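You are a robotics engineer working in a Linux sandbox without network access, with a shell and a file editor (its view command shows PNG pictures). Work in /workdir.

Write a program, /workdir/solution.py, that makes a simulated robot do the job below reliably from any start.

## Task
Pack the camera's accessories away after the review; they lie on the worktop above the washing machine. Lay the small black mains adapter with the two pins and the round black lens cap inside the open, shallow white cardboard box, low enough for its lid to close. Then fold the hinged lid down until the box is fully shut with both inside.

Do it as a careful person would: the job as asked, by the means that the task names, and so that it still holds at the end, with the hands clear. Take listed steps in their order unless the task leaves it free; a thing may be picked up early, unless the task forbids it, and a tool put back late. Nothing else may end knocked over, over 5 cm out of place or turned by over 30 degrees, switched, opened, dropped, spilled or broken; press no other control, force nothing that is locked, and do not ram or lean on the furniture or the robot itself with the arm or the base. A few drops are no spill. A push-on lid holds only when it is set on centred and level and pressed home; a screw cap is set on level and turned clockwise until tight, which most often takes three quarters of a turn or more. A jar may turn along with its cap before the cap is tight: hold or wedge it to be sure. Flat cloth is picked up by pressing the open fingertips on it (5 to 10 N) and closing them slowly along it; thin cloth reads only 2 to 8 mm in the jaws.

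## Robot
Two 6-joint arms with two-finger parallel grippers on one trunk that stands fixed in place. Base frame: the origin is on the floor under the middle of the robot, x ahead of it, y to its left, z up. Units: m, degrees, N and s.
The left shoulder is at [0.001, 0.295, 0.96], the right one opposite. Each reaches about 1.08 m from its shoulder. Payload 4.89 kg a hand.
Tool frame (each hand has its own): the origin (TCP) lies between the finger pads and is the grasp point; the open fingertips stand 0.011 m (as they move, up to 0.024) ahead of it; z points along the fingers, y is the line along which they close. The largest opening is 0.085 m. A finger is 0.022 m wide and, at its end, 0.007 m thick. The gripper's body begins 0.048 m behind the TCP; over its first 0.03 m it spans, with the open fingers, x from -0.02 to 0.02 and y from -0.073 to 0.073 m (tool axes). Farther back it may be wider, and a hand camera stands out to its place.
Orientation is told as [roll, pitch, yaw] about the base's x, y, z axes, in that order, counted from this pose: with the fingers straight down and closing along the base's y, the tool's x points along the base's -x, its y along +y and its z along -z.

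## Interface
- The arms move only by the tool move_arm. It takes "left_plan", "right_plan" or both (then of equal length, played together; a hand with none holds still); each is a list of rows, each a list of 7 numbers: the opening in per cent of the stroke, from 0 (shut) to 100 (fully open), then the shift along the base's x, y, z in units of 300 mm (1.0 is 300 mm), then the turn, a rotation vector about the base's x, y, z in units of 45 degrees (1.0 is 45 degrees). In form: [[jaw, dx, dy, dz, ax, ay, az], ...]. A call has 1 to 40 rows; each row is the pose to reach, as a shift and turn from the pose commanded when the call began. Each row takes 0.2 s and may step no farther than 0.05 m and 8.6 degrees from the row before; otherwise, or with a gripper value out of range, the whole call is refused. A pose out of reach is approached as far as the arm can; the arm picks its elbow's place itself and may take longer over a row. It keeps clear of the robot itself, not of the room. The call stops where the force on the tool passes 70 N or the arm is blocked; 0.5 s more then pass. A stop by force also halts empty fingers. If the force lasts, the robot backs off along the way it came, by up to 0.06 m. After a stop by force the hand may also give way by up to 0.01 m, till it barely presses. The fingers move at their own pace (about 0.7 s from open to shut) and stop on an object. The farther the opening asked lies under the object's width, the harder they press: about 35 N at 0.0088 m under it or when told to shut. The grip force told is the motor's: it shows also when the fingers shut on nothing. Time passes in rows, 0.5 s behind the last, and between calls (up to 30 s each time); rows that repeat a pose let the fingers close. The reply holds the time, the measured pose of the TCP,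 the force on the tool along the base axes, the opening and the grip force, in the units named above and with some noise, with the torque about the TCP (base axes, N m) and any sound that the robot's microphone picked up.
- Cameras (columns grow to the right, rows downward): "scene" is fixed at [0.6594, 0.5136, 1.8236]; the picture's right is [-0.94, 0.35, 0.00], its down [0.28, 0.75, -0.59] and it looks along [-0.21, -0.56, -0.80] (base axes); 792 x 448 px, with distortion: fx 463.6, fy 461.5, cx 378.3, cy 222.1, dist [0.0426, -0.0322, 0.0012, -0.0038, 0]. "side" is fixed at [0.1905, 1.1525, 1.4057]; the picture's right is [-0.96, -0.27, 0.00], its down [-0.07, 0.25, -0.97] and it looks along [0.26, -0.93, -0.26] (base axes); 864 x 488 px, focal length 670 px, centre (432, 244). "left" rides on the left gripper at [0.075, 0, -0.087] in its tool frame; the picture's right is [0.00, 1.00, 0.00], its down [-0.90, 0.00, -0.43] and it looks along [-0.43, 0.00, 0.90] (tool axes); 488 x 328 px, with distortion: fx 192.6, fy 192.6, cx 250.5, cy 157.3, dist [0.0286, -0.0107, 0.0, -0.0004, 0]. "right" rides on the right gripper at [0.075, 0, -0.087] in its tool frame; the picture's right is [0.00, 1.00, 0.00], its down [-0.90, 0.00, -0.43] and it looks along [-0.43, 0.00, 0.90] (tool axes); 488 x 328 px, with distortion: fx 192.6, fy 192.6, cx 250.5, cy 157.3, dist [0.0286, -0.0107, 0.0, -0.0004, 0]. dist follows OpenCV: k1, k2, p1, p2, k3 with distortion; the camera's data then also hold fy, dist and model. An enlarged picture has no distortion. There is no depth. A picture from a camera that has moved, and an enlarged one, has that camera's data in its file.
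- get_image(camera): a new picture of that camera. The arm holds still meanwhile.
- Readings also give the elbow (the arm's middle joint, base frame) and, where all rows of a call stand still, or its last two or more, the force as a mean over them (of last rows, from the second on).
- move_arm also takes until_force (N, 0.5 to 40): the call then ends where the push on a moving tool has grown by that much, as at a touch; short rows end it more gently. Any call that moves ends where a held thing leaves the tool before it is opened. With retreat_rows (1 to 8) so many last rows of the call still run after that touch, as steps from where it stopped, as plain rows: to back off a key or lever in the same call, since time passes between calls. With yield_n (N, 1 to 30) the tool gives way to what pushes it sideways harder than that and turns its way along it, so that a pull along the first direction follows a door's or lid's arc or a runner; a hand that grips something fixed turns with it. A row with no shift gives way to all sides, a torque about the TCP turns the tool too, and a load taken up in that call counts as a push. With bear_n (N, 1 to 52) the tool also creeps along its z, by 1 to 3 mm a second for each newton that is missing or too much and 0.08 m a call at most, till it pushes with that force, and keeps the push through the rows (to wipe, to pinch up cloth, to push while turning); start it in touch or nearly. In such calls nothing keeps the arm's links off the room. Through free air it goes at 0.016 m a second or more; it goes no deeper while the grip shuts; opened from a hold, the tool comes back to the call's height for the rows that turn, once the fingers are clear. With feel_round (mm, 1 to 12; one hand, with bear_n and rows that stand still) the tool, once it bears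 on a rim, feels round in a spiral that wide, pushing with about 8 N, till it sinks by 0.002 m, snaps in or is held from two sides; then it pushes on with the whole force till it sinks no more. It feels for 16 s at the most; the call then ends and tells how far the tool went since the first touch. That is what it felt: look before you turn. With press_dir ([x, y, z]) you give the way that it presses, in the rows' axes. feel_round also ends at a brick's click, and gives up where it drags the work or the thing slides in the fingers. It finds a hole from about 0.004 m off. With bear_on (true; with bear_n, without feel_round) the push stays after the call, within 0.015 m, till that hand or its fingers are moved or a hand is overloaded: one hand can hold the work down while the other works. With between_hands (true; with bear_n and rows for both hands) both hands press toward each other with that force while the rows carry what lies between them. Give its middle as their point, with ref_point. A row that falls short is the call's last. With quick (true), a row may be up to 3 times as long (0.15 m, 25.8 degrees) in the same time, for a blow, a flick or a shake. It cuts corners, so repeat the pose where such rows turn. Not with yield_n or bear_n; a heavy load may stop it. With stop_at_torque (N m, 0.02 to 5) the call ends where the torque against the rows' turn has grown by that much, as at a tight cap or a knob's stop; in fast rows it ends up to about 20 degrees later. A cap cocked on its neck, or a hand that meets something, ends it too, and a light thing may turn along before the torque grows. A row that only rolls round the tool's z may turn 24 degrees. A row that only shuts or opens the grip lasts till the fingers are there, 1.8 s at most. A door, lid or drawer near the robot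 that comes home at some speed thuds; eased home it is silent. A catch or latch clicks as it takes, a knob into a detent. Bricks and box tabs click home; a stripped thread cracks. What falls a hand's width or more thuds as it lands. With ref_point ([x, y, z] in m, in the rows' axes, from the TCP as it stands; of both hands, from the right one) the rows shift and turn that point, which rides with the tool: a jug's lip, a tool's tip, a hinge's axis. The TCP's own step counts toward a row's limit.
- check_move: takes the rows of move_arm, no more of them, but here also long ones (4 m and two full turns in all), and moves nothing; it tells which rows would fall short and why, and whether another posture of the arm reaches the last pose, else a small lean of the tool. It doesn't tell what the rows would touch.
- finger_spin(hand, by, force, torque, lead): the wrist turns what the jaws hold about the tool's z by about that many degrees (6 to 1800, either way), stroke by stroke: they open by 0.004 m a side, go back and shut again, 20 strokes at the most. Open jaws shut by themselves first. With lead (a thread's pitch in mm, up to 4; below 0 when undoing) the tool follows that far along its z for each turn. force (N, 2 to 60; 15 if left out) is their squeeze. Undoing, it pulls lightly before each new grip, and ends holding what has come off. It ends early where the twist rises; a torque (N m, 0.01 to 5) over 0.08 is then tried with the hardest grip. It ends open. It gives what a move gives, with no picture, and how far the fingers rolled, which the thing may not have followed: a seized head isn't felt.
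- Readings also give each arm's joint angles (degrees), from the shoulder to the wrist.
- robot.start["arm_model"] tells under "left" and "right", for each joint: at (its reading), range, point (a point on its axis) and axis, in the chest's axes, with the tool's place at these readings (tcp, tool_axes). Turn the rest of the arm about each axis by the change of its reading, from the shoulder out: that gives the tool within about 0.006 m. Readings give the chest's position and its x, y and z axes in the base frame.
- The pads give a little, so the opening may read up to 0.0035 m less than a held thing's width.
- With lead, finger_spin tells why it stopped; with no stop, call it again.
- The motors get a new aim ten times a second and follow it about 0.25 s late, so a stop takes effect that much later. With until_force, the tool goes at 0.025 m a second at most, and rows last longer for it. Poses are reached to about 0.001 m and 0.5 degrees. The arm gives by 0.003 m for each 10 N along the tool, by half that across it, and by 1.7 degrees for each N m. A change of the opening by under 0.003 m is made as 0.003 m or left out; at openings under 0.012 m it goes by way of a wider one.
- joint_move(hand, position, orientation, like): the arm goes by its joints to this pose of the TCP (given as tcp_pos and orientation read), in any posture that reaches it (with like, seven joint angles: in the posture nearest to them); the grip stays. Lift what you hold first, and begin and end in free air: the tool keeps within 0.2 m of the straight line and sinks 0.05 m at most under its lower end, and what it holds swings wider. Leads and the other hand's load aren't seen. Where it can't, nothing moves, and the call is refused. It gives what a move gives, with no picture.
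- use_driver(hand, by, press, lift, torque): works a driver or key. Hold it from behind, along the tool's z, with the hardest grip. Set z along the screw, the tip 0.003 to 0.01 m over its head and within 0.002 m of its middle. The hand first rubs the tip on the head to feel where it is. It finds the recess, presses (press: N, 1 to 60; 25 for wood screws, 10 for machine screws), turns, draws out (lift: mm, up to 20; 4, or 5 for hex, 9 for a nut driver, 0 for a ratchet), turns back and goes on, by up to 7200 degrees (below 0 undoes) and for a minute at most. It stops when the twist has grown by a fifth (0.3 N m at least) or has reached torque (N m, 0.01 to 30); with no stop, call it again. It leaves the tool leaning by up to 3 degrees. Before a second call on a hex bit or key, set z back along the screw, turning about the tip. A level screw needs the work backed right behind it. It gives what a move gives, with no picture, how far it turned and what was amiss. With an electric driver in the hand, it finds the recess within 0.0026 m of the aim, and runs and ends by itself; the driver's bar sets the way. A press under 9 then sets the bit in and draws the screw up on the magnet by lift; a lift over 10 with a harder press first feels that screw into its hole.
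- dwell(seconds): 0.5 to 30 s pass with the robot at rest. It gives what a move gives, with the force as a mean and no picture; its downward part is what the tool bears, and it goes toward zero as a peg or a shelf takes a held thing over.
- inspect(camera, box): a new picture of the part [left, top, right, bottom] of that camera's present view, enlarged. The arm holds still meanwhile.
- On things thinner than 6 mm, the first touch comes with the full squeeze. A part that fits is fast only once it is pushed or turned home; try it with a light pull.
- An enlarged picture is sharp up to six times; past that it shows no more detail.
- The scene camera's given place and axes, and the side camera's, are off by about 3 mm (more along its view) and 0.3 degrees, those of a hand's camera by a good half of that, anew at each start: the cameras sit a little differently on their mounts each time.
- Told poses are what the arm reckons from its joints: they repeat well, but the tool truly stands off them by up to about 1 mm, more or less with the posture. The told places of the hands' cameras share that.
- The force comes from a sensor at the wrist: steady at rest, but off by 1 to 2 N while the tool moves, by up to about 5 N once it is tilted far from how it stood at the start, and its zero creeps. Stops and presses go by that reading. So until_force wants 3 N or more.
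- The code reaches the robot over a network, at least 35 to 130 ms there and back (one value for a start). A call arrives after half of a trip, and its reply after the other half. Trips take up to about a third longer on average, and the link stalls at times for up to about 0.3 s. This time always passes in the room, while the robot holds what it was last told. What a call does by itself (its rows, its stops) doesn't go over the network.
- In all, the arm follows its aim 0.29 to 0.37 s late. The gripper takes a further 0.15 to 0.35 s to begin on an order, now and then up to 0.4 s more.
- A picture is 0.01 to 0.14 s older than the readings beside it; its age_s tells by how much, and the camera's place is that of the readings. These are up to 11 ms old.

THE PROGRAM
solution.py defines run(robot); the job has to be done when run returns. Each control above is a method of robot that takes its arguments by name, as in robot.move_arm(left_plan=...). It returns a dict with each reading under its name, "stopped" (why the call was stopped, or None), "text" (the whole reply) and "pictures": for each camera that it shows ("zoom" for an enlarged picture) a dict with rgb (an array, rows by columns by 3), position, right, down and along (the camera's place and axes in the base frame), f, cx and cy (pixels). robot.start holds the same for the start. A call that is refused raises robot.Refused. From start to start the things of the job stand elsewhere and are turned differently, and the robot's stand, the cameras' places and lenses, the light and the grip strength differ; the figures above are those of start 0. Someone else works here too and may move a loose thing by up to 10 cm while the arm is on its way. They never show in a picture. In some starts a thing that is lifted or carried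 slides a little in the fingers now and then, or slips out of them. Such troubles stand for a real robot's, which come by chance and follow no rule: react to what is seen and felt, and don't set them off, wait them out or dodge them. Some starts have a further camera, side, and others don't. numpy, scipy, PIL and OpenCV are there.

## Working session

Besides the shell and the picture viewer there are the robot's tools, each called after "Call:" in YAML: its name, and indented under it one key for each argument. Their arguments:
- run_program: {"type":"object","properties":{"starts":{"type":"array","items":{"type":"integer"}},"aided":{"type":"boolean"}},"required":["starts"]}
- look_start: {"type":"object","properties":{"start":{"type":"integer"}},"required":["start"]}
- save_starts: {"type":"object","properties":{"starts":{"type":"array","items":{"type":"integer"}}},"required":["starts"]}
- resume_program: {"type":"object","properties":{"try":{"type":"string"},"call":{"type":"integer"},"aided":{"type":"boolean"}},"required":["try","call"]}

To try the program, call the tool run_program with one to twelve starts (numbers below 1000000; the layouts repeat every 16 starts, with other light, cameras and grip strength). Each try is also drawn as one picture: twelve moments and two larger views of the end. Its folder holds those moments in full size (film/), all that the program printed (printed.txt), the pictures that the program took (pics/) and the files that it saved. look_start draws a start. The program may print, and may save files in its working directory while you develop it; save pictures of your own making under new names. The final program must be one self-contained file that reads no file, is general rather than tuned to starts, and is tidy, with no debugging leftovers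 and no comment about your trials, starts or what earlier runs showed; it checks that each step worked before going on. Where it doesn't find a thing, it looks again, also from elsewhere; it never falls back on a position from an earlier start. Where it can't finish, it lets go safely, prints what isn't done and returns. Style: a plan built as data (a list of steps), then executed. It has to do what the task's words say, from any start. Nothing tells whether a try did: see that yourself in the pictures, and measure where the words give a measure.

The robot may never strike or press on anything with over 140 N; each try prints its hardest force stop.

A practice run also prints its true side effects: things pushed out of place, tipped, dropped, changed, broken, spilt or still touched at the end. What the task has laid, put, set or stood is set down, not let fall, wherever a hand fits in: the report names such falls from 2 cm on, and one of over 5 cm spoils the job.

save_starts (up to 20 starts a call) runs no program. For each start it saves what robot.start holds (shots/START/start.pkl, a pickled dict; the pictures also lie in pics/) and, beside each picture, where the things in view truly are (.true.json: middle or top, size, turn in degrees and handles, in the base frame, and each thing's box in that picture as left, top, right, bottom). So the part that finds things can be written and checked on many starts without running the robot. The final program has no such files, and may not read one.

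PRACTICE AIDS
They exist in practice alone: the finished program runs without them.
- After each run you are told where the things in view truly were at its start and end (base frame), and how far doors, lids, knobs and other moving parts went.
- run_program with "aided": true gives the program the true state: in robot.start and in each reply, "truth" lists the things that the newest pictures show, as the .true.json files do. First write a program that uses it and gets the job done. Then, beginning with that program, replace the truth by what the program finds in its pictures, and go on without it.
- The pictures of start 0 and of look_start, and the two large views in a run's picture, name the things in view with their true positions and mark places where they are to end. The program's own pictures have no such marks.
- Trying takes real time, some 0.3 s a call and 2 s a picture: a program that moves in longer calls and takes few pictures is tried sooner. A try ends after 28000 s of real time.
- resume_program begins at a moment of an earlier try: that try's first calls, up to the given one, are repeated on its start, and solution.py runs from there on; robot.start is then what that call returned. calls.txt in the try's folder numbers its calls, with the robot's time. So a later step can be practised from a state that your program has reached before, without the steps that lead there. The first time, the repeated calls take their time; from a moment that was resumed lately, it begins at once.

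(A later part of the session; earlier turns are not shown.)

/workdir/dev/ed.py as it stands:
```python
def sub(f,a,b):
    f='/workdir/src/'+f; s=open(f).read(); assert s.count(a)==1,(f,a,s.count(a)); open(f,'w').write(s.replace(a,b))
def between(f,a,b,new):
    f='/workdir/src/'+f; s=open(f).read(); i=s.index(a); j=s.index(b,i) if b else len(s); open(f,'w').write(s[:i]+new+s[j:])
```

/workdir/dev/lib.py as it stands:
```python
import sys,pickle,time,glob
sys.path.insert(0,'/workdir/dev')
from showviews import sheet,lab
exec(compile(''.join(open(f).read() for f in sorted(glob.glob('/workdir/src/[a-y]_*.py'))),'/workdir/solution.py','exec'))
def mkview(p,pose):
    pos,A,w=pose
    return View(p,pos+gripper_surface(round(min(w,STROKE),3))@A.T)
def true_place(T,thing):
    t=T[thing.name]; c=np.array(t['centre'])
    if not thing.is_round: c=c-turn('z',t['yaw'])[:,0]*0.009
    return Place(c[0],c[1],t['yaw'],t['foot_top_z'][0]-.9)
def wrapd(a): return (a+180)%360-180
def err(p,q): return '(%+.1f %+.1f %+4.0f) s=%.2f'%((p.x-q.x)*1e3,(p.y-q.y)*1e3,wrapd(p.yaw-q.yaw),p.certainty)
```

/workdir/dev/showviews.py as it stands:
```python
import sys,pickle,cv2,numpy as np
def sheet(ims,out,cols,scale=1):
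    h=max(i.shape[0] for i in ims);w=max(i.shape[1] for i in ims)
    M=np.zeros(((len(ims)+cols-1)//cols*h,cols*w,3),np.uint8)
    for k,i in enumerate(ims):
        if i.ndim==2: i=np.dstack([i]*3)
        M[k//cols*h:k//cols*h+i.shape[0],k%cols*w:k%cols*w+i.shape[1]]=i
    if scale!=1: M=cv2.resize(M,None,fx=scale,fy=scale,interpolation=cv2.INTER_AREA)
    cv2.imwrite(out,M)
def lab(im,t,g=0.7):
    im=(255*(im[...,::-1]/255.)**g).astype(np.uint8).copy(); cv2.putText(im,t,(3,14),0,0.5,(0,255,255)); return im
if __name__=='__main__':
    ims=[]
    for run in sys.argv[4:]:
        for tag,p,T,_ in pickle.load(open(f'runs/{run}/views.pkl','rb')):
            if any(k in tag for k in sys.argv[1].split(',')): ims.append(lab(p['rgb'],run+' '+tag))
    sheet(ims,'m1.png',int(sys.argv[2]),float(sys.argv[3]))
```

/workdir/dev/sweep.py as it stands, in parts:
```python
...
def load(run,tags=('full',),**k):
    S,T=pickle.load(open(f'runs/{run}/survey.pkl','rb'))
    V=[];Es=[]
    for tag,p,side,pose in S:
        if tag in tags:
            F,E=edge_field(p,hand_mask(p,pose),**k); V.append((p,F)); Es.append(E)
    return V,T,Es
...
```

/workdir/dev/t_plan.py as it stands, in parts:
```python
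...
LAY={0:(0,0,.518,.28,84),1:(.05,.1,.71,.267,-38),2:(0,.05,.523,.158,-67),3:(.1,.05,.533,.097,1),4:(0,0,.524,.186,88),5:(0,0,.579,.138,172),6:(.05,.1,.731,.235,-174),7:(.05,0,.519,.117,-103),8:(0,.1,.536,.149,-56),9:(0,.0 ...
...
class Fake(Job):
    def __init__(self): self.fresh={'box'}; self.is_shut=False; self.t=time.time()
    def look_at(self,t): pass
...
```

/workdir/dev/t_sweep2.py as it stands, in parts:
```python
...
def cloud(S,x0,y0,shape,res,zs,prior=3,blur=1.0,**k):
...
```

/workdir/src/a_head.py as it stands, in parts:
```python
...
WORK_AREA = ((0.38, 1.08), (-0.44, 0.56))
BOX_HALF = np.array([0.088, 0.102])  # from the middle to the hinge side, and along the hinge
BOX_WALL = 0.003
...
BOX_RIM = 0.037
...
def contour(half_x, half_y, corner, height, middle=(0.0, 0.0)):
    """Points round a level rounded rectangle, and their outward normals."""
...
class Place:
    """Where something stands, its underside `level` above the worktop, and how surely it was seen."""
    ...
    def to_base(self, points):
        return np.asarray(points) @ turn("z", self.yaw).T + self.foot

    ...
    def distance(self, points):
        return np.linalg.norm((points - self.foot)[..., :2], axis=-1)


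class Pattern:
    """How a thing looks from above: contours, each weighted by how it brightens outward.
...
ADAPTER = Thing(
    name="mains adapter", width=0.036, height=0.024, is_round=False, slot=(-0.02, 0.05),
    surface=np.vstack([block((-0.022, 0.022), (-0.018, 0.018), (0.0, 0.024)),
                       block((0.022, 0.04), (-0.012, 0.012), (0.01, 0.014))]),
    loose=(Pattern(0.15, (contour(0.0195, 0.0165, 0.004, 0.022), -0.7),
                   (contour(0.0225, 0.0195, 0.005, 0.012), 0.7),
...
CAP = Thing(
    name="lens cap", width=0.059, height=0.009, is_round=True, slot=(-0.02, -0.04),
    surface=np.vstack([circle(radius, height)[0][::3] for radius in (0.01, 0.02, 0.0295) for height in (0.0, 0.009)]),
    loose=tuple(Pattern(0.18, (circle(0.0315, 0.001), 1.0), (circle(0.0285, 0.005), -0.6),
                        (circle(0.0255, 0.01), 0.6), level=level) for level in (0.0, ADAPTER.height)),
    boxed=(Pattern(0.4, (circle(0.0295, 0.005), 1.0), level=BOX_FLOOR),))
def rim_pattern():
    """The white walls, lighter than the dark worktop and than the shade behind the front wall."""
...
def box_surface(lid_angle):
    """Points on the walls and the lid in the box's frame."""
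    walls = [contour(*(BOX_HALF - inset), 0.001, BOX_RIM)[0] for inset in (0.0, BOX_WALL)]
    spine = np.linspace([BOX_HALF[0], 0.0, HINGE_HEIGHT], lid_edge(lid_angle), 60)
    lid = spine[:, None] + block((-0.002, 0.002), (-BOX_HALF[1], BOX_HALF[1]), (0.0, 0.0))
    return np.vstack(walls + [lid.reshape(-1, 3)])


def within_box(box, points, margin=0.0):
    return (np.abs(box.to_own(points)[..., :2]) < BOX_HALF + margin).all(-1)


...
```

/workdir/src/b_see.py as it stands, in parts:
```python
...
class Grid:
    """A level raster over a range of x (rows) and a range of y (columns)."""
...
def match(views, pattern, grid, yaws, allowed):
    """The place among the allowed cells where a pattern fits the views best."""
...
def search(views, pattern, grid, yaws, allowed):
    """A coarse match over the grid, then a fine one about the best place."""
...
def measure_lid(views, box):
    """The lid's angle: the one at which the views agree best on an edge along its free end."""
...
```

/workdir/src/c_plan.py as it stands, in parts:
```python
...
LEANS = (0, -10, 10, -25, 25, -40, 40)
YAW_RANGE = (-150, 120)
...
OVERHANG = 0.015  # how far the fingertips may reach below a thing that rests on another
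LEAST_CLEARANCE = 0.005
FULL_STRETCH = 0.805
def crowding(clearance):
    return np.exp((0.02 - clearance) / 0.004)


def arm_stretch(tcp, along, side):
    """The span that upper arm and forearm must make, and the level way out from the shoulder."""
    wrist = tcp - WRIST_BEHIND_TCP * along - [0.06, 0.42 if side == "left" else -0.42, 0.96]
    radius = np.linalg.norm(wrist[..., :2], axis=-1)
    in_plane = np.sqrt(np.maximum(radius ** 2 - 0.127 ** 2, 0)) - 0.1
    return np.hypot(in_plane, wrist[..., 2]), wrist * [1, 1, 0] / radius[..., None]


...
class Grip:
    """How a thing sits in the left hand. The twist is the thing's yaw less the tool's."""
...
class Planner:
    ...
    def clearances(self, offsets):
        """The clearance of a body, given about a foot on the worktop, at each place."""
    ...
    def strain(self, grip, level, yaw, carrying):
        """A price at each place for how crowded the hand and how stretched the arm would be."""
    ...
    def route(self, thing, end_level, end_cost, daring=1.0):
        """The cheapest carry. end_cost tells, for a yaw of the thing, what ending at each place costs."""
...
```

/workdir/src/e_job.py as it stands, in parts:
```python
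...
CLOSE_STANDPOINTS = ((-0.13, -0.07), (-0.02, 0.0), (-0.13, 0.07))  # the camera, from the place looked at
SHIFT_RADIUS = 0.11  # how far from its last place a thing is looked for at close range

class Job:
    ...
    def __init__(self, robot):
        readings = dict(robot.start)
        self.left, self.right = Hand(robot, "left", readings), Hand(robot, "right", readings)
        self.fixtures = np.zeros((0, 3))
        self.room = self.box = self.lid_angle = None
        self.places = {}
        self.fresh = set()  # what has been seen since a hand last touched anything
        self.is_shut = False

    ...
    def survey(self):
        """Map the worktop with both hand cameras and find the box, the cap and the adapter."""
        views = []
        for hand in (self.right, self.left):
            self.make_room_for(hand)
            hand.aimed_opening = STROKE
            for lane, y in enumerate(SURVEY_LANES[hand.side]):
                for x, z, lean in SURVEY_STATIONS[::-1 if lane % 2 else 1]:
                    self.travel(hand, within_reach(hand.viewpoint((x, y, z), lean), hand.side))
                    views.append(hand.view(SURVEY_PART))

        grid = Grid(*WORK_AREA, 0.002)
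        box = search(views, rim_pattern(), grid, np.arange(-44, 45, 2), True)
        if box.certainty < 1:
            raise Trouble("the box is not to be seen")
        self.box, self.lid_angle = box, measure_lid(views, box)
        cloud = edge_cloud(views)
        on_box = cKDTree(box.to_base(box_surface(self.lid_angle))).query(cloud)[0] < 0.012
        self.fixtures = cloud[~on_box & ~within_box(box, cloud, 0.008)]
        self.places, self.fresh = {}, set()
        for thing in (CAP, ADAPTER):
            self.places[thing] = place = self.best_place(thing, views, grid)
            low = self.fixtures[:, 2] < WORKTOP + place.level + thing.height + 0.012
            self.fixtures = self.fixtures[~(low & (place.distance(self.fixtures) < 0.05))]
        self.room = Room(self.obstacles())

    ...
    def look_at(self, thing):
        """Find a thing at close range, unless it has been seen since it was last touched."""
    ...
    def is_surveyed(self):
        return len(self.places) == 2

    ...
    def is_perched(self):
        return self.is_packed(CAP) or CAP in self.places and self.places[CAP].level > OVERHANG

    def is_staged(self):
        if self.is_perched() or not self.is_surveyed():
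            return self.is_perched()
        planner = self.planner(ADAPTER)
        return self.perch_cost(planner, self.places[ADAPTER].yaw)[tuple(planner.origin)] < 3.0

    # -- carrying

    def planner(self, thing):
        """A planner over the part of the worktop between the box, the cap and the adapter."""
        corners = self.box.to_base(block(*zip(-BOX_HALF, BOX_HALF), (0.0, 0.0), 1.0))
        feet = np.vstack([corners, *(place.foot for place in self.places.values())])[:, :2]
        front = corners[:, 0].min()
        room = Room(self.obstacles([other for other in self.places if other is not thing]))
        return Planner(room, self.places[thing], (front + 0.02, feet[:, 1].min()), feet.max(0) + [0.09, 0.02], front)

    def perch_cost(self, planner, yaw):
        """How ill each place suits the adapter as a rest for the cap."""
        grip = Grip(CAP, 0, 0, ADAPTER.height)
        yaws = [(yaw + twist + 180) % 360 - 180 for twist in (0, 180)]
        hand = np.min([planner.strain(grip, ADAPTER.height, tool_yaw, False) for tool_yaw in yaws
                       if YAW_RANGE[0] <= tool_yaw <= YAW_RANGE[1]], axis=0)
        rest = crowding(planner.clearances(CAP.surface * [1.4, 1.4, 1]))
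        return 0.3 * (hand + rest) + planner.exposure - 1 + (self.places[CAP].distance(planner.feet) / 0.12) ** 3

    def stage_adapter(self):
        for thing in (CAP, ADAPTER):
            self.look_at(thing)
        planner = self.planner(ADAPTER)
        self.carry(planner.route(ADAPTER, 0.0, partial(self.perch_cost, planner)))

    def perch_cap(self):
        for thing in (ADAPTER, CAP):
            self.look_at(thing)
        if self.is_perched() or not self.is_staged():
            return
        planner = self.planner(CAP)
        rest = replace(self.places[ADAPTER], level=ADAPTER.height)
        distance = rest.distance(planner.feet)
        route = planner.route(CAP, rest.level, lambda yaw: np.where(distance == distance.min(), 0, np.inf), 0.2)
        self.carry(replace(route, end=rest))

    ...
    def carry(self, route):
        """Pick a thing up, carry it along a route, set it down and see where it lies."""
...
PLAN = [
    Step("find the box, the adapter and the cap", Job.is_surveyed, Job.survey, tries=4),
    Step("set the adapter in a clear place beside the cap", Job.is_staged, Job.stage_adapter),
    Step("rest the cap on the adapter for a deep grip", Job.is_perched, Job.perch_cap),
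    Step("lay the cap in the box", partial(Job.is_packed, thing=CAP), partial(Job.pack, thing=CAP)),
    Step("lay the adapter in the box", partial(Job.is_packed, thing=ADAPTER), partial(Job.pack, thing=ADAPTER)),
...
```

View /workdir/m1.png

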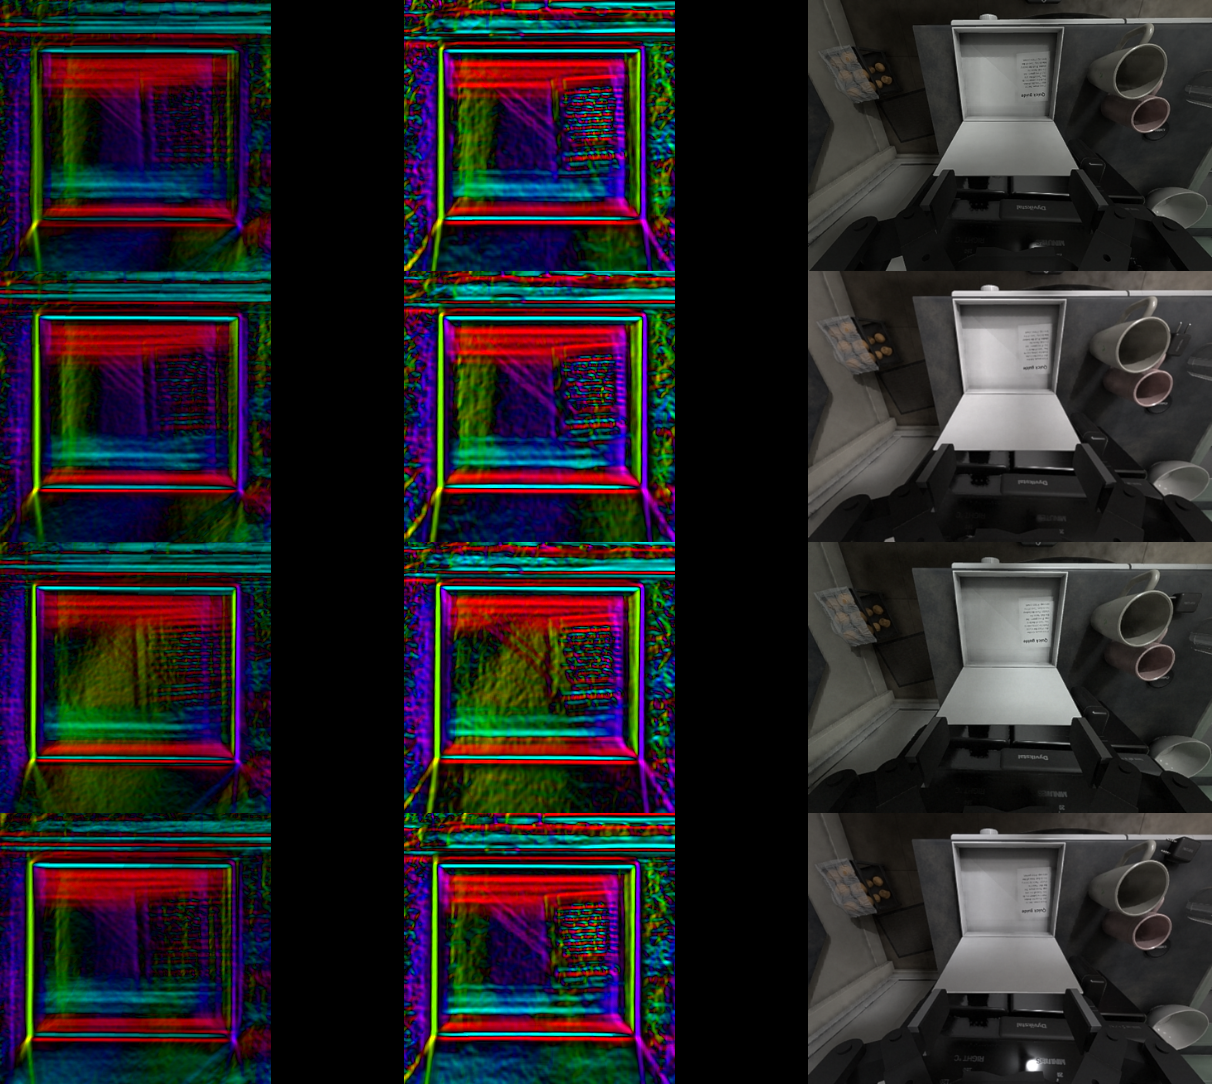

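```bash
cd /workdir && PYTHONPATH=dev python - <<'EOF'
from ed import *
between('a_head.py','def rim_pattern():','def lid_edge','''def rim_pattern():
    """The white walls, lighter than the dark worktop and than the shade at the front wall and the hinge."""
    def facing(axis, signs, inset):
        points, normals = contour(*(BOX_HALF - inset), 0.001, BOX_RIM)
        chosen = np.isin(np.rint(normals[:, axis]), signs)
        return points[chosen], normals[chosen]

    return Pattern(0.25, (facing(0, [-1], BOX_WALL), 1.0), (facing(1, [-1, 1], 0.0), -1.0),
                   (facing(0, [1], 0.005), -0.5), (facing(0, [1], 0.001), 0.5))


''')
EOF
cat > dev/t_sepbox.py <<'EOF'
from lib import *
for run in sys.argv[1:]:
    V,EV=pickle.load(open(f'runs/{run}/looks.pkl','rb')); T=EV[0][2]; out=run[4:]
    for e in (EV[0],EV[-1]):
        W=[mkview(*V[n]) for n in e[1]]; g=Grid(*WORK_AREA,0.002); F=g.points()
        b=Place(*T['camera box inside']['top'][:2],0)
        p=search(W,rim_pattern(),g,np.arange(-44,45,2),b.distance(F)<.02); q=search(W,rim_pattern(),g,np.arange(-44,45,2),b.distance(F)>.02)
        out+=' box %s /%.2f(%.2f %.2f) lid %.1f'%(err(p,b),q.certainty,q.x-b.x,q.y-b.y,measure_lid(W,p))
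    print(out,flush=True)
EOF
python dev/t_sepbox.py $(ls runs | grep 018_)
```

```text
start0 box (+0.4 +3.1   +0) s=1.16 /0.91(-0.02 0.00) lid 97.2 box (-0.3 +2.4   +0) s=2.41 /1.72(-0.02 0.00) lid 97.2
start10 box (+0.3 +1.7   -0) s=2.34 /1.50(-0.03 0.00) lid 97.8 box (+0.3 +1.7   -0) s=2.62 /1.88(-0.02 0.00) lid 97.8
start13 box (-1.0 -0.3   -0) s=2.47 /1.54(-0.03 -0.00) lid 97.5 box (-1.0 -0.3   -0) s=2.88 /1.98(-0.02 -0.00) lid 98.0
start14 box (-0.9 +1.7   -0) s=1.81 /1.29(-0.03 0.00) lid 97.2 box (-1.6 +1.0   -0) s=2.82 /1.71(-0.02 0.00) lid 97.2
start3 box (-1.0 +1.0   -0) s=2.51 /1.49(-0.03 0.00) lid 97.8 box (-0.4 +1.0   -0) s=2.61 /2.00(-0.02 0.00) lid 98.0
start5 box (-3.0 +3.0   -0) s=2.09 /1.38(-0.03 0.00) lid 97.5 box (-3.0 +3.0   -0) s=3.01 /2.05(-0.02 0.00) lid 97.5
start7 box (+3.1 -3.6   -0) s=1.67 /1.12(-0.02 -0.00) lid 97.8 box (+3.0 -3.6   -0) s=2.86 /1.94(-0.02 -0.00) lid 97.2
start9 box (-3.7 +0.4   -0) s=2.19 /1.61(-0.03 0.00) lid 97.8 box (-3.0 +0.4   -0) s=2.88 /2.09(-0.02 0.00) lid 97.5
```

```bash
cd /workdir && cat > dev/t_sep2.py <<'EOF'
from lib import *
for run in sys.argv[1:]:
  V,EV=pickle.load(open(f'runs/{run}/looks.pkl','rb')); T=EV[0][2]
  for nm,idx in (('R',EV[0][1][:18]),('L',EV[0][1][18:])):
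    W=[mkview(*V[n]) for n in idx]; g=Grid(*WORK_AREA,0.002); F=g.points()
    b=Place(*T['camera box inside']['top'][:2],0); out=run[4:]+nm
    p=match(W,rim_pattern(),g,np.arange(-44,45,2),b.distance(F)<.02); q=match(W,rim_pattern(),g,np.arange(-44,45,2),b.distance(F)>.06)
    out+=' box %.2f/%.2f(%.2f %.2f)'%(p.certainty,q.certainty,q.x-b.x,q.y-b.y)
    for th in (CAP,ADAPTER):
        t=true_place(T,th); yaws=[0.] if th.is_round else np.arange(0,360,8)
        p=search(W,th.loose[0],g,yaws,t.distance(F)<.01)
        ok=(t.distance(F)>.03)&~within_box(b,F,.01)
        if th is ADAPTER: ok&=true_place(T,CAP).distance(F)>.03
        q=max((search(W,pat,g,yaws,ok) for pat in th.loose),key=lambda p:p.certainty)
        r=search(W,th.boxed[0],g,yaws,within_box(b,F,-.01))
        out+=' | %s %.2f/%.2f(%.2f %.2f) boxed %.2f'%(th.name[:1],p.certainty,q.certainty,q.x-b.x+.6,q.y-b.y-.21,r.certainty)
    print(out,flush=True)
EOF
R=($(ls runs | grep 018_)); (python dev/t_sep2.py ${R[@]:0:4} > /tmp/a.txt &  python dev/t_sep2.py ${R[@]:4:4} > /tmp/b.txt; wait); cat /tmp/a.txt /tmp/b.txt
```

```text
start0R box 0.96/0.64(0.00 -0.06) | l 1.14/0.77(0.93 0.19) boxed 0.50 | m 0.49/0.79(0.91 0.21) boxed 1.05
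start0L box 0.58/0.68(0.10 0.63) | l 1.50/0.76(0.88 0.25) boxed 0.42 | m 1.81/1.00(0.52 0.33) boxed 0.55
start10R box 1.83/0.97(-0.06 0.00) | l 1.34/0.80(0.93 0.20) boxed 0.46 | m 1.19/0.83(0.93 0.21) boxed 0.79
start10L box 0.65/0.63(0.11 0.63) | l 1.81/0.83(0.87 0.25) boxed 0.42 | m 2.03/1.13(0.51 0.22) boxed 0.48
start13R box 2.12/1.06(-0.06 0.00) | l 1.13/0.77(0.92 0.19) boxed 0.46 | m 0.87/0.75(0.93 0.20) boxed 1.16
start13L box 0.89/0.63(0.08 0.62) | l 1.65/0.71(0.75 0.25) boxed 0.40 | m 2.12/1.08(0.68 0.28) boxed 0.51
start14R box 1.50/0.81(-0.06 0.00) | l 1.06/0.72(0.92 0.19) boxed 0.63 | m 1.36/0.79(0.93 0.20) boxed 1.15
start14L box 0.93/0.62(0.00 0.07) | l 1.69/0.75(0.54 0.09) boxed 0.47 | m 1.88/0.82(0.90 0.22) boxed 0.55
start3R box 1.94/0.93(0.06 0.00) | l 1.16/0.79(0.93 0.19) boxed 0.61 | m 1.56/0.88(0.93 0.20) boxed 1.05
start3L box 1.09/0.69(0.00 0.07) | l 1.74/0.79(0.89 0.21) boxed 0.48 | m 2.05/1.25(0.58 0.10) boxed 0.59
start5R box 1.67/0.75(-0.00 -0.07) | l 1.39/0.77(0.92 0.19) boxed 0.54 | m 1.52/0.82(0.90 0.21) boxed 1.04
start5L box 0.57/0.66(0.10 0.63) | l 1.64/0.69(0.90 0.08) boxed 0.38 | m 1.87/1.14(0.52 0.14) boxed 0.50
start7R box 1.40/0.78(0.06 -0.00) | l 1.17/0.81(0.93 0.19) boxed 0.51 | m 1.54/0.80(0.93 0.20) boxed 0.85
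start7L box 0.64/0.66(0.07 0.63) | l 1.74/0.73(0.53 0.13) boxed 0.42 | m 1.88/0.99(0.50 0.07) boxed 0.47
start9R box 1.88/0.92(0.06 0.00) | l 1.19/0.73(0.90 0.20) boxed 0.52 | m 1.50/0.83(0.90 0.21) boxed 1.13
start9L box 0.85/0.68(0.10 0.63) | l 1.77/0.77(0.87 0.25) boxed 0.48 | m 1.93/1.05(0.56 0.08) boxed 0.54
```

```bash
cd /workdir && cat > /tmp/e2.py <<'EOF'
from ed import *
sub('c_plan.py','LEAST_CLEARANCE = 0.005','LEAST_CLEARANCE = 0.003')
sub('a_head.py','return Pattern(0.25, (facing','return Pattern(0.35, (facing')
sub('e_job.py','''        box = search(views, rim_pattern(), grid, np.arange(-44, 45, 2), True)
        if box.certainty < 1:
''','''        box = search(views, rim_pattern(), grid, np.arange(-44, 45, 2), True)
        if box.certainty < 0.5:
''')
sub('e_job.py','''planner.route(ADAPTER, 0.0, partial(self.perch_cost, planner)))''','''planner.route(ADAPTER, 0.0, lambda yaw: capped(self.perch_cost(planner, yaw), 0.7 * FIT_PERCH)))''')
sub('e_job.py','[tuple(planner.origin)] < 3.0','[tuple(planner.origin)] < FIT_PERCH')
sub('e_job.py','''SHIFT_RADIUS = 0.11''','''FIT_PERCH = 3.0  # the highest cost at which the adapter's place will do for resting the cap on it
SHIFT_RADIUS = 0.11''')
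sub('c_plan.py','''def arm_stretch(''','''def capped(cost, limit):
    return np.where(cost < limit, cost, np.inf)


def arm_stretch(''')
EOF
PYTHONPATH=dev python /tmp/e2.py
cat > dev/t_plan2.py <<'EOF'
from lib import *
import os,t_plan
from t_plan import LAY,Fake
def room_cloud(run):
    V,EV=pickle.load(open(f'runs/{run}/looks.pkl','rb')); T=EV[0][2]
    P=np.load(f'runs/{run}/cloud.npy'); b=Place(*T['camera box inside']['top'][:2],0)
    P=P[~(cKDTree(b.to_base(box_surface(98))).query(P)[0]<.012)&~within_box(b,P,.008)]
    for th in (CAP,ADAPTER): P=P[~((P[:,2]<.912+th.height)&(true_place(T,th).distance(P)<.05))]
    return P-[b.x-.6,b.y+.21,0]
if __name__=='__main__':
    t_plan.ims=ims=[]; nsteps=int(os.environ.get('N',6))
    for run in sys.argv[1].split(','):
        P=room_cloud('018_start'+run)
        for s in map(int,sys.argv[2:]):
            dx,dy,x,y,yaw=LAY[s]; t_plan.s,t_plan.dx,t_plan.dy=s,dx,dy
            j=Fake(); j.box=Place(.6+dx,-.21+dy,0); j.lid_angle=98; j.fixtures=P+[dx,dy,0]
            j.places={CAP:Place(.72+dx,.16+dy,0),ADAPTER:Place(x+dx-.009*np.cos(np.radians(yaw)),y+dy-.009*np.sin(np.radians(yaw)),yaw)}
            for rep in range(nsteps):
                step=next(st for st in PLAN if not st.is_done(j))
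                if step is PLAN[-2]: break
                print('c'+run,end=' ')
                try: step.act(j)
                except Trouble as e: print(s,e); break
    sheet(ims,'m%s.png'%os.environ.get('M','1'),4)
EOF
export OMP_NUM_THREADS=1; (N=1 M=1 python dev/t_plan2.py 5,7 0 1 2 3 4 5 6 7 8 9 10 11 12 13 14 15 > /tmp/a.txt & N=1 M=2 python dev/t_plan2.py 0,3,9,10,13,14 5 8 9 1 3 > /tmp/b.txt; wait); cat /tmp/a.txt /tmp/b.txt
```

```text
c5 0 m lean 10 yaw -96>-81 cost 4.6 toll 0.7 minclear 14 rows 55 end(0.765 0.247) n6 t 9
c5 1 m lean -25 yaw -38>-38 cost 2.4 toll 1.5 minclear 16 rows 4 end(0.743 0.257) n2 t 4
c5 2 m lean -25 yaw -67>-127 cost 5.1 toll 1.1 minclear 16 rows 25 end(0.807 0.182) n7 t 9
c5 3 there is no clear way to grip and carry the mains adapter
c5 4 m lean -10 yaw -92>-137 cost 3.7 toll 0.7 minclear 13 rows 30 end(0.804 0.193) n5 t 6
c5 5 m lean 40 yaw -8>7 cost 9.2 toll 4.9 minclear 8 rows 20 end(0.804 0.169) n1 t 3
c5 6 m lean -25 yaw 6>51 cost 3.1 toll 2.3 minclear 26 rows 8 end(0.740 0.252) n2 t 4
c5 7 m lean 0 yaw -103>-13 cost 2.6 toll 0.0 minclear 14 rows 35 end(0.809 0.174) n7 t 7
c5 8 m lean -25 yaw -56>-146 cost 7.6 toll 2.9 minclear 13 rows 32 end(0.803 0.172) n3 t 5
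c5 9 m lean 0 yaw -90>-15 cost 2.4 toll 0.4 minclear 14 rows 27 end(0.808 0.163) n3 t 4
c5 10 m lean 10 yaw -91>-76 cost 4.8 toll 0.2 minclear 12 rows 52 end(0.763 0.247) n8 t 8
c5 11 m lean 0 yaw 21>-69 cost 3.8 toll 0.3 minclear 17 rows 41 end(0.763 0.248) n5 t 6
c5 12 m lean -10 yaw -109>-139 cost 2.9 toll 0.1 minclear 16 rows 26 end(0.806 0.180) n6 t 6
c5 13 l lean -10 yaw 0>-30 cost 2.8 toll 0.2 minclear 12 rows 6 end(0.737 0.259) n5 t 6
c5 14 m lean 10 yaw -51>-21 cost 2.8 toll 0.1 minclear 16 rows 25 end(0.805 0.151) n4 t 5
c5 15 there is no clear way to grip and carry the mains adapter
c7 0 m lean -25 yaw 84>99 cost 5.2 toll 0.8 minclear 11 rows 37 end(0.765 0.247) n6 t 7
c7 1 m lean -25 yaw -38>-38 cost 1.6 toll 0.8 minclear 20 rows 4 end(0.735 0.257) n2 t 4
c7 2 m lean -25 yaw -67>-142 cost 4.6 toll 1.1 minclear 16 rows 33 end(0.807 0.174) n3 t 5
c7 3 there is no clear way to grip and carry the mains adapter
c7 4 m lean -10 yaw -92>-137 cost 3.1 toll 0.7 minclear 16 rows 23 end(0.804 0.193) n5 t 5
c7 5 m lean 40 yaw -8>7 cost 10.7 toll 7.1 minclear 9 rows 18 end(0.804 0.169) n1 t 3
c7 6 m lean -25 yaw 6>36 cost 3.1 toll 2.3 minclear 26 rows 6 end(0.748 0.252) n1 t 3
c7 7 m lean 0 yaw -103>-133 cost 2.1 toll 0.1 minclear 18 rows 21 end(0.809 0.174) n7 t 6
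c7 8 m lean -25 yaw -56>-146 cost 5.9 toll 1.8 minclear 14 rows 31 end(0.803 0.172) n3 t 4
c7 9 m lean -10 yaw -90>-135 cost 1.8 toll 0.1 minclear 20 rows 21 end(0.808 0.179) n3 t 4
c7 10 m lean 10 yaw -91>-76 cost 4.5 toll 0.2 minclear 13 rows 45 end(0.763 0.247) n8 t 8
c7 11 m lean 10 yaw 21>-69 cost 3.5 toll 0.2 minclear 17 rows 37 end(0.763 0.248) n4 t 5
c7 12 m lean -10 yaw -109>-139 cost 2.4 toll 0.1 minclear 20 rows 23 end(0.806 0.180) n8 t 7
c7 13 l lean -10 yaw 0>-30 cost 2.1 toll 0.2 minclear 16 rows 6 end(0.737 0.259) n5 t 6
c7 14 m lean 10 yaw -51>-21 cost 2.4 toll 0.1 minclear 25 rows 24 end(0.805 0.151) n4 t 5
c7 15 there is no clear way to grip and carry the mains adapter
c0 5 m lean 40 yaw -8>7 cost 7.7 toll 4.0 minclear 11 rows 19 end(0.804 0.169) n1 t 3
c0 8 m lean -25 yaw -56>-146 cost 6.0 toll 1.8 minclear 16 rows 30 end(0.803 0.172) n5 t 5
c0 9 m lean 0 yaw -90>-135 cost 2.0 toll 0.2 minclear 16 rows 22 end(0.808 0.179) n3 t 4
c0 1 m lean -25 yaw -38>-38 cost 2.6 toll 1.7 minclear 16 rows 4 end(0.743 0.257) n2 t 4
c0 3 there is no clear way to grip and carry the mains adapter
c3 5 m lean 40 yaw -8>7 cost 12.2 toll 7.6 minclear 8 rows 19 end(0.804 0.169) n1 t 3
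c3 8 m lean -25 yaw -56>-146 cost 8.4 toll 3.5 minclear 11 rows 32 end(0.803 0.172) n3 t 4
c3 9 m lean -10 yaw -90>-135 cost 2.8 toll 0.9 minclear 20 rows 18 end(0.808 0.179) n3 t 4
c3 1 m lean -25 yaw -38>-38 cost 1.5 toll 0.7 minclear 20 rows 4 end(0.735 0.257) n2 t 4
c3 3 there is no clear way to grip and carry the mains adapter
c9 5 m lean 40 yaw -8>7 cost 11.6 toll 7.3 minclear 8 rows 18 end(0.804 0.169) n1 t 3
c9 8 m lean 40 yaw -56>4 cost 7.4 toll 2.6 minclear 9 rows 24 end(0.803 0.164) n4 t 5
c9 9 m lean 0 yaw -90>-135 cost 2.6 toll 0.4 minclear 16 rows 29 end(0.808 0.179) n3 t 4
c9 1 m lean -40 yaw -38>-98 cost 3.0 toll 1.8 minclear 19 rows 16 end(0.767 0.249) n1 t 3
c9 3 there is no clear way to grip and carry the mains adapter
c10 5 m lean 40 yaw -8>7 cost 11.4 toll 7.3 minclear 9 rows 19 end(0.804 0.169) n1 t 3
c10 8 m lean -25 yaw -56>-146 cost 7.4 toll 2.9 minclear 13 rows 31 end(0.803 0.172) n2 t 3
c10 9 m lean -10 yaw -90>-135 cost 3.0 toll 0.4 minclear 16 rows 22 end(0.808 0.179) n3 t 4
c10 1 m lean -25 yaw -38>-38 cost 2.6 toll 1.8 minclear 16 rows 4 end(0.743 0.257) n2 t 5
c10 3 there is no clear way to grip and carry the mains adapter
c13 5 m lean 40 yaw -8>7 cost 15.0 toll 10.8 minclear 12 rows 20 end(0.804 0.161) n1 t 3
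c13 8 m lean -25 yaw -56>-146 cost 10.5 toll 5.9 minclear 10 rows 30 end(0.803 0.172) n3 t 4
c13 9 m lean -10 yaw -90>-135 cost 2.2 toll 0.4 minclear 20 rows 21 end(0.808 0.179) n3 t 4
c13 1 m lean -25 yaw -38>-53 cost 1.8 toll 0.9 minclear 20 rows 7 end(0.751 0.257) n2 t 4
c13 3 there is no clear way to grip and carry the mains adapter
c14 5 m lean 40 yaw -8>7 cost 8.4 toll 4.5 minclear 9 rows 17 end(0.804 0.169) n1 t 3
c14 8 m lean -25 yaw -56>-146 cost 5.4 toll 1.5 minclear 13 rows 33 end(0.803 0.172) n2 t 4
c14 9 m lean -10 yaw -90>-135 cost 2.0 toll 0.2 minclear 20 rows 24 end(0.808 0.179) n3 t 4
c14 1 m lean -25 yaw -38>-38 cost 2.6 toll 1.8 minclear 16 rows 4 end(0.743 0.257) n2 t 4
c14 3 there is no clear way to grip and carry the mains adapter
```

```bash
cd /workdir && cat > /tmp/e3.py <<'EOF'
from ed import *
between('c_plan.py','def capped(','def arm_stretch(','')
between('e_job.py','    def is_staged(self):','    # -- carrying','''    def is_staged(self):
        return self.is_perched() or self.is_surveyed() and self.stage.distance(self.places[ADAPTER].foot) < 0.02

''')
between('e_job.py','    def perch_cost(','    def perch_cap','''    def perch_cost(self, planner, yaw):
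        """How ill each place suits the adapter, turned by this yaw, as a rest for the cap."""
        tool_yaws = [(yaw + twist + 180) % 360 - 180 for twist in (0, 180)]
        hand = np.min([planner.strain(Grip(CAP, 0, lean, ADAPTER.height), ADAPTER.height, tool_yaw, False)
                       for tool_yaw in tool_yaws if YAW_RANGE[0] <= tool_yaw <= YAW_RANGE[1] for lean in LEANS[:3]], 0)
        rest = crowding(planner.clearances(CAP.surface * [1.4, 1.4, 1]))
        return 0.4 * (hand + rest) + planner.exposure - 1 + (self.places[CAP].distance(planner.feet) / 0.11) ** 3

    def stage_adapter(self):
        for thing in (CAP, ADAPTER):
            self.look_at(thing)
        planner = self.planner(ADAPTER)
        if self.perch_cost(planner, self.places[ADAPTER].yaw)[tuple(planner.origin)] > FIT_PERCH:
            self.carry(planner.route(ADAPTER, 0.0, partial(self.perch_cost, planner)))
        self.stage = self.places[ADAPTER]

''')
sub('e_job.py','''        self.places = {}
        self.fresh = set()  #''','''        self.places = {}
        self.stage = Place(0.0, 0.0, 0.0)  # where the adapter was set to bear the cap
        self.fresh = set()  #''')
EOF
PYTHONPATH=dev python /tmp/e3.py; sed -i "s/self.fresh={'box'};/self.fresh={'box'}; self.stage=Place(0,0,0);/" dev/t_plan.py
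export OMP_NUM_THREADS=1; (M=1 python dev/t_plan2.py 3 3 15 5 8 1 13 > /tmp/a.txt & M=2 python dev/t_plan2.py 10 3 15 0 6 7 14 > /tmp/b.txt; wait); cat /tmp/a.txt /tmp/b.txt
```

```text
c3 3 m lean 10 yaw 1>-14 cost 4.4 toll 0.4 minclear 16 rows 24 end(0.804 0.153) n5 t 5
c3 3 l lean 10 yaw 15>-15 cost 2.0 toll 0.2 minclear 18 rows 6 end(0.804 0.153) n4 t 4
c3 3 l lean 10 yaw -15>-15 cost 7.0 toll 1.2 minclear 22 rows 18 end(0.588 -0.223) n3 t 3
c3 3 m lean 25 yaw -14>46 cost 8.5 toll 0.9 minclear 28 rows 23 end(0.628 -0.167) n2 t 2
c3 15 m lean 10 yaw 6>-9 cost 3.8 toll 0.1 minclear 15 rows 28 end(0.804 0.157) n5 t 4
c3 15 l lean 10 yaw 15>0 cost 1.8 toll 0.2 minclear 18 rows 6 end(0.804 0.157) n2 t 3
c3 15 l lean 10 yaw -15>-30 cost 6.6 toll 0.8 minclear 27 rows 18 end(0.588 -0.227) n3 t 2
c3 15 m lean 10 yaw -9>81 cost 7.4 toll 0.1 minclear 20 rows 32 end(0.588 -0.163) n2 t 2
c3 5 m lean 40 yaw -8>7 cost 12.6 toll 7.6 minclear 8 rows 19 end(0.804 0.169) n1 t 2
c3 5 l lean 0 yaw 15>15 cost 1.2 toll 0.0 minclear 18 rows 5 end(0.804 0.169) n5 t 4
c3 5 l lean 10 yaw 0>0 cost 6.5 toll 0.6 minclear 20 rows 20 end(0.588 -0.223) n5 t 3
c3 5 m lean 0 yaw 7>52 cost 8.9 toll 0.0 minclear 14 rows 21 end(0.572 -0.151) n5 t 4
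c3 8 m lean -25 yaw -56>-146 cost 8.8 toll 3.5 minclear 11 rows 32 end(0.803 0.172) n4 t 4
c3 8 l lean 0 yaw -150>-150 cost 2.1 toll 0.1 minclear 16 rows 5 end(0.803 0.172) n5 t 4
c3 8 l lean 0 yaw 30>45 cost 6.7 toll 0.7 minclear 16 rows 20 end(0.595 -0.228) n5 t 3
c3 8 m lean 0 yaw 34>64 cost 6.6 toll 0.0 minclear 22 rows 20 end(0.571 -0.156) n11 t 7
c3 1 m lean -25 yaw -38>-53 cost 1.7 toll 0.7 minclear 20 rows 7 end(0.743 0.257) n2 t 4
c3 1 l lean -10 yaw -75>-60 cost 1.8 toll 0.1 minclear 16 rows 6 end(0.743 0.257) n5 t 5
c3 1 l lean 0 yaw -60>-60 cost 6.7 toll 0.7 minclear 24 rows 19 end(0.599 -0.239) n5 t 4
c3 1 m lean -10 yaw -53>-128 cost 5.1 toll 0.1 minclear 22 rows 22 end(0.583 -0.159) n6 t 5
c3 c3 13 l lean -10 yaw -15>-30 cost 2.1 toll 0.3 minclear 16 rows 6 end(0.737 0.259) n5 t 6
c3 13 l lean 0 yaw -15>-45 cost 7.0 toll 0.7 minclear 27 rows 20 end(0.593 -0.229) n5 t 4
c3 13 m lean 0 yaw -23>52 cost 7.2 toll 0.0 minclear 22 rows 28 end(0.569 -0.157) n5 t 5
c10 3 m lean 10 yaw 1>-14 cost 4.7 toll 0.5 minclear 15 rows 22 end(0.804 0.161) n5 t 5
c10 3 l lean 10 yaw 15>-15 cost 3.8 toll 1.2 minclear 18 rows 6 end(0.804 0.161) n4 t 4
c10 3 l lean 10 yaw -15>-15 cost 7.0 toll 1.2 minclear 22 rows 17 end(0.588 -0.223) n4 t 3
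c10 3 m lean 10 yaw -14>31 cost 8.7 toll 0.1 minclear 24 rows 25 end(0.628 -0.167) n2 t 2
c10 15 m lean 10 yaw 6>-9 cost 4.1 toll 0.1 minclear 14 rows 23 end(0.804 0.165) n5 t 5
c10 15 l lean 10 yaw 15>0 cost 3.5 toll 1.2 minclear 18 rows 6 end(0.804 0.165) n4 t 5
c10 15 l lean 10 yaw -15>-30 cost 6.6 toll 0.8 minclear 30 rows 18 end(0.588 -0.227) n3 t 3
c10 15 m lean 10 yaw -9>81 cost 7.4 toll 0.1 minclear 18 rows 32 end(0.588 -0.163) n2 t 2
c10 0 m lean -25 yaw 84>99 cost 5.3 toll 0.7 minclear 8 rows 41 end(0.765 0.247) n8 t 8
c10 0 l lean -10 yaw -90>-90 cost 2.4 toll 0.2 minclear 16 rows 6 end(0.765 0.247) n5 t 5
c10 0 l lean -10 yaw 105>120 cost 7.2 toll 0.8 minclear 24 rows 19 end(0.605 -0.249) n5 t 4
c10 0 m lean 0 yaw -81>-66 cost 4.8 toll 0.0 minclear 29 rows 19 end(0.589 -0.177) n12 t 10
c10 6 m lean -25 yaw 6>36 cost 3.3 toll 2.3 minclear 26 rows 6 end(0.748 0.252) n2 t 3
c10 6 l lean -25 yaw 45>45 cost 2.7 toll 0.7 minclear 16 rows 6 end(0.748 0.252) n5 t 4
c10 6 l lean 0 yaw -150>-135 cost 7.1 toll 0.7 minclear 16 rows 18 end(0.596 -0.228) n5 t 4
c10 6 m lean 0 yaw -144>-114 cost 6.9 toll 0.0 minclear 17 rows 21 end(0.572 -0.156) n9 t 7
c10 7 m lean 0 yaw -103>-148 cost 2.9 toll 0.0 minclear 15 rows 29 end(0.809 0.174) n8 t 7
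c10 7 l lean 0 yaw 15>30 cost 2.3 toll 0.0 minclear 16 rows 6 end(0.809 0.174) n5 t 4
c10 7 l lean 10 yaw 30>0 cost 8.0 toll 1.6 minclear 22 rows 21 end(0.585 -0.218) n5 t 4
c10 7 m lean 10 yaw 32>-13 cost 10.9 toll 0.1 minclear 18 rows 18 end(0.641 -0.162) n7 t 5
c10 14 m lean 10 yaw -51>-51 cost 2.7 toll 0.1 minclear 13 rows 22 end(0.805 0.127) n4 t 4
c10 14 l lean 10 yaw 15>-60 cost 4.0 toll 0.5 minclear 16 rows 12 end(0.805 0.127) n5 t 4
c10 14 l lean 10 yaw -45>-45 cost 6.1 toll 0.8 minclear 29 rows 19 end(0.597 -0.233) n5 t 3
c10 14 m lean 10 yaw -51>54 cost 5.9 toll 0.1 minclear 20 rows 25 end(0.581 -0.153) n4 t 4
```

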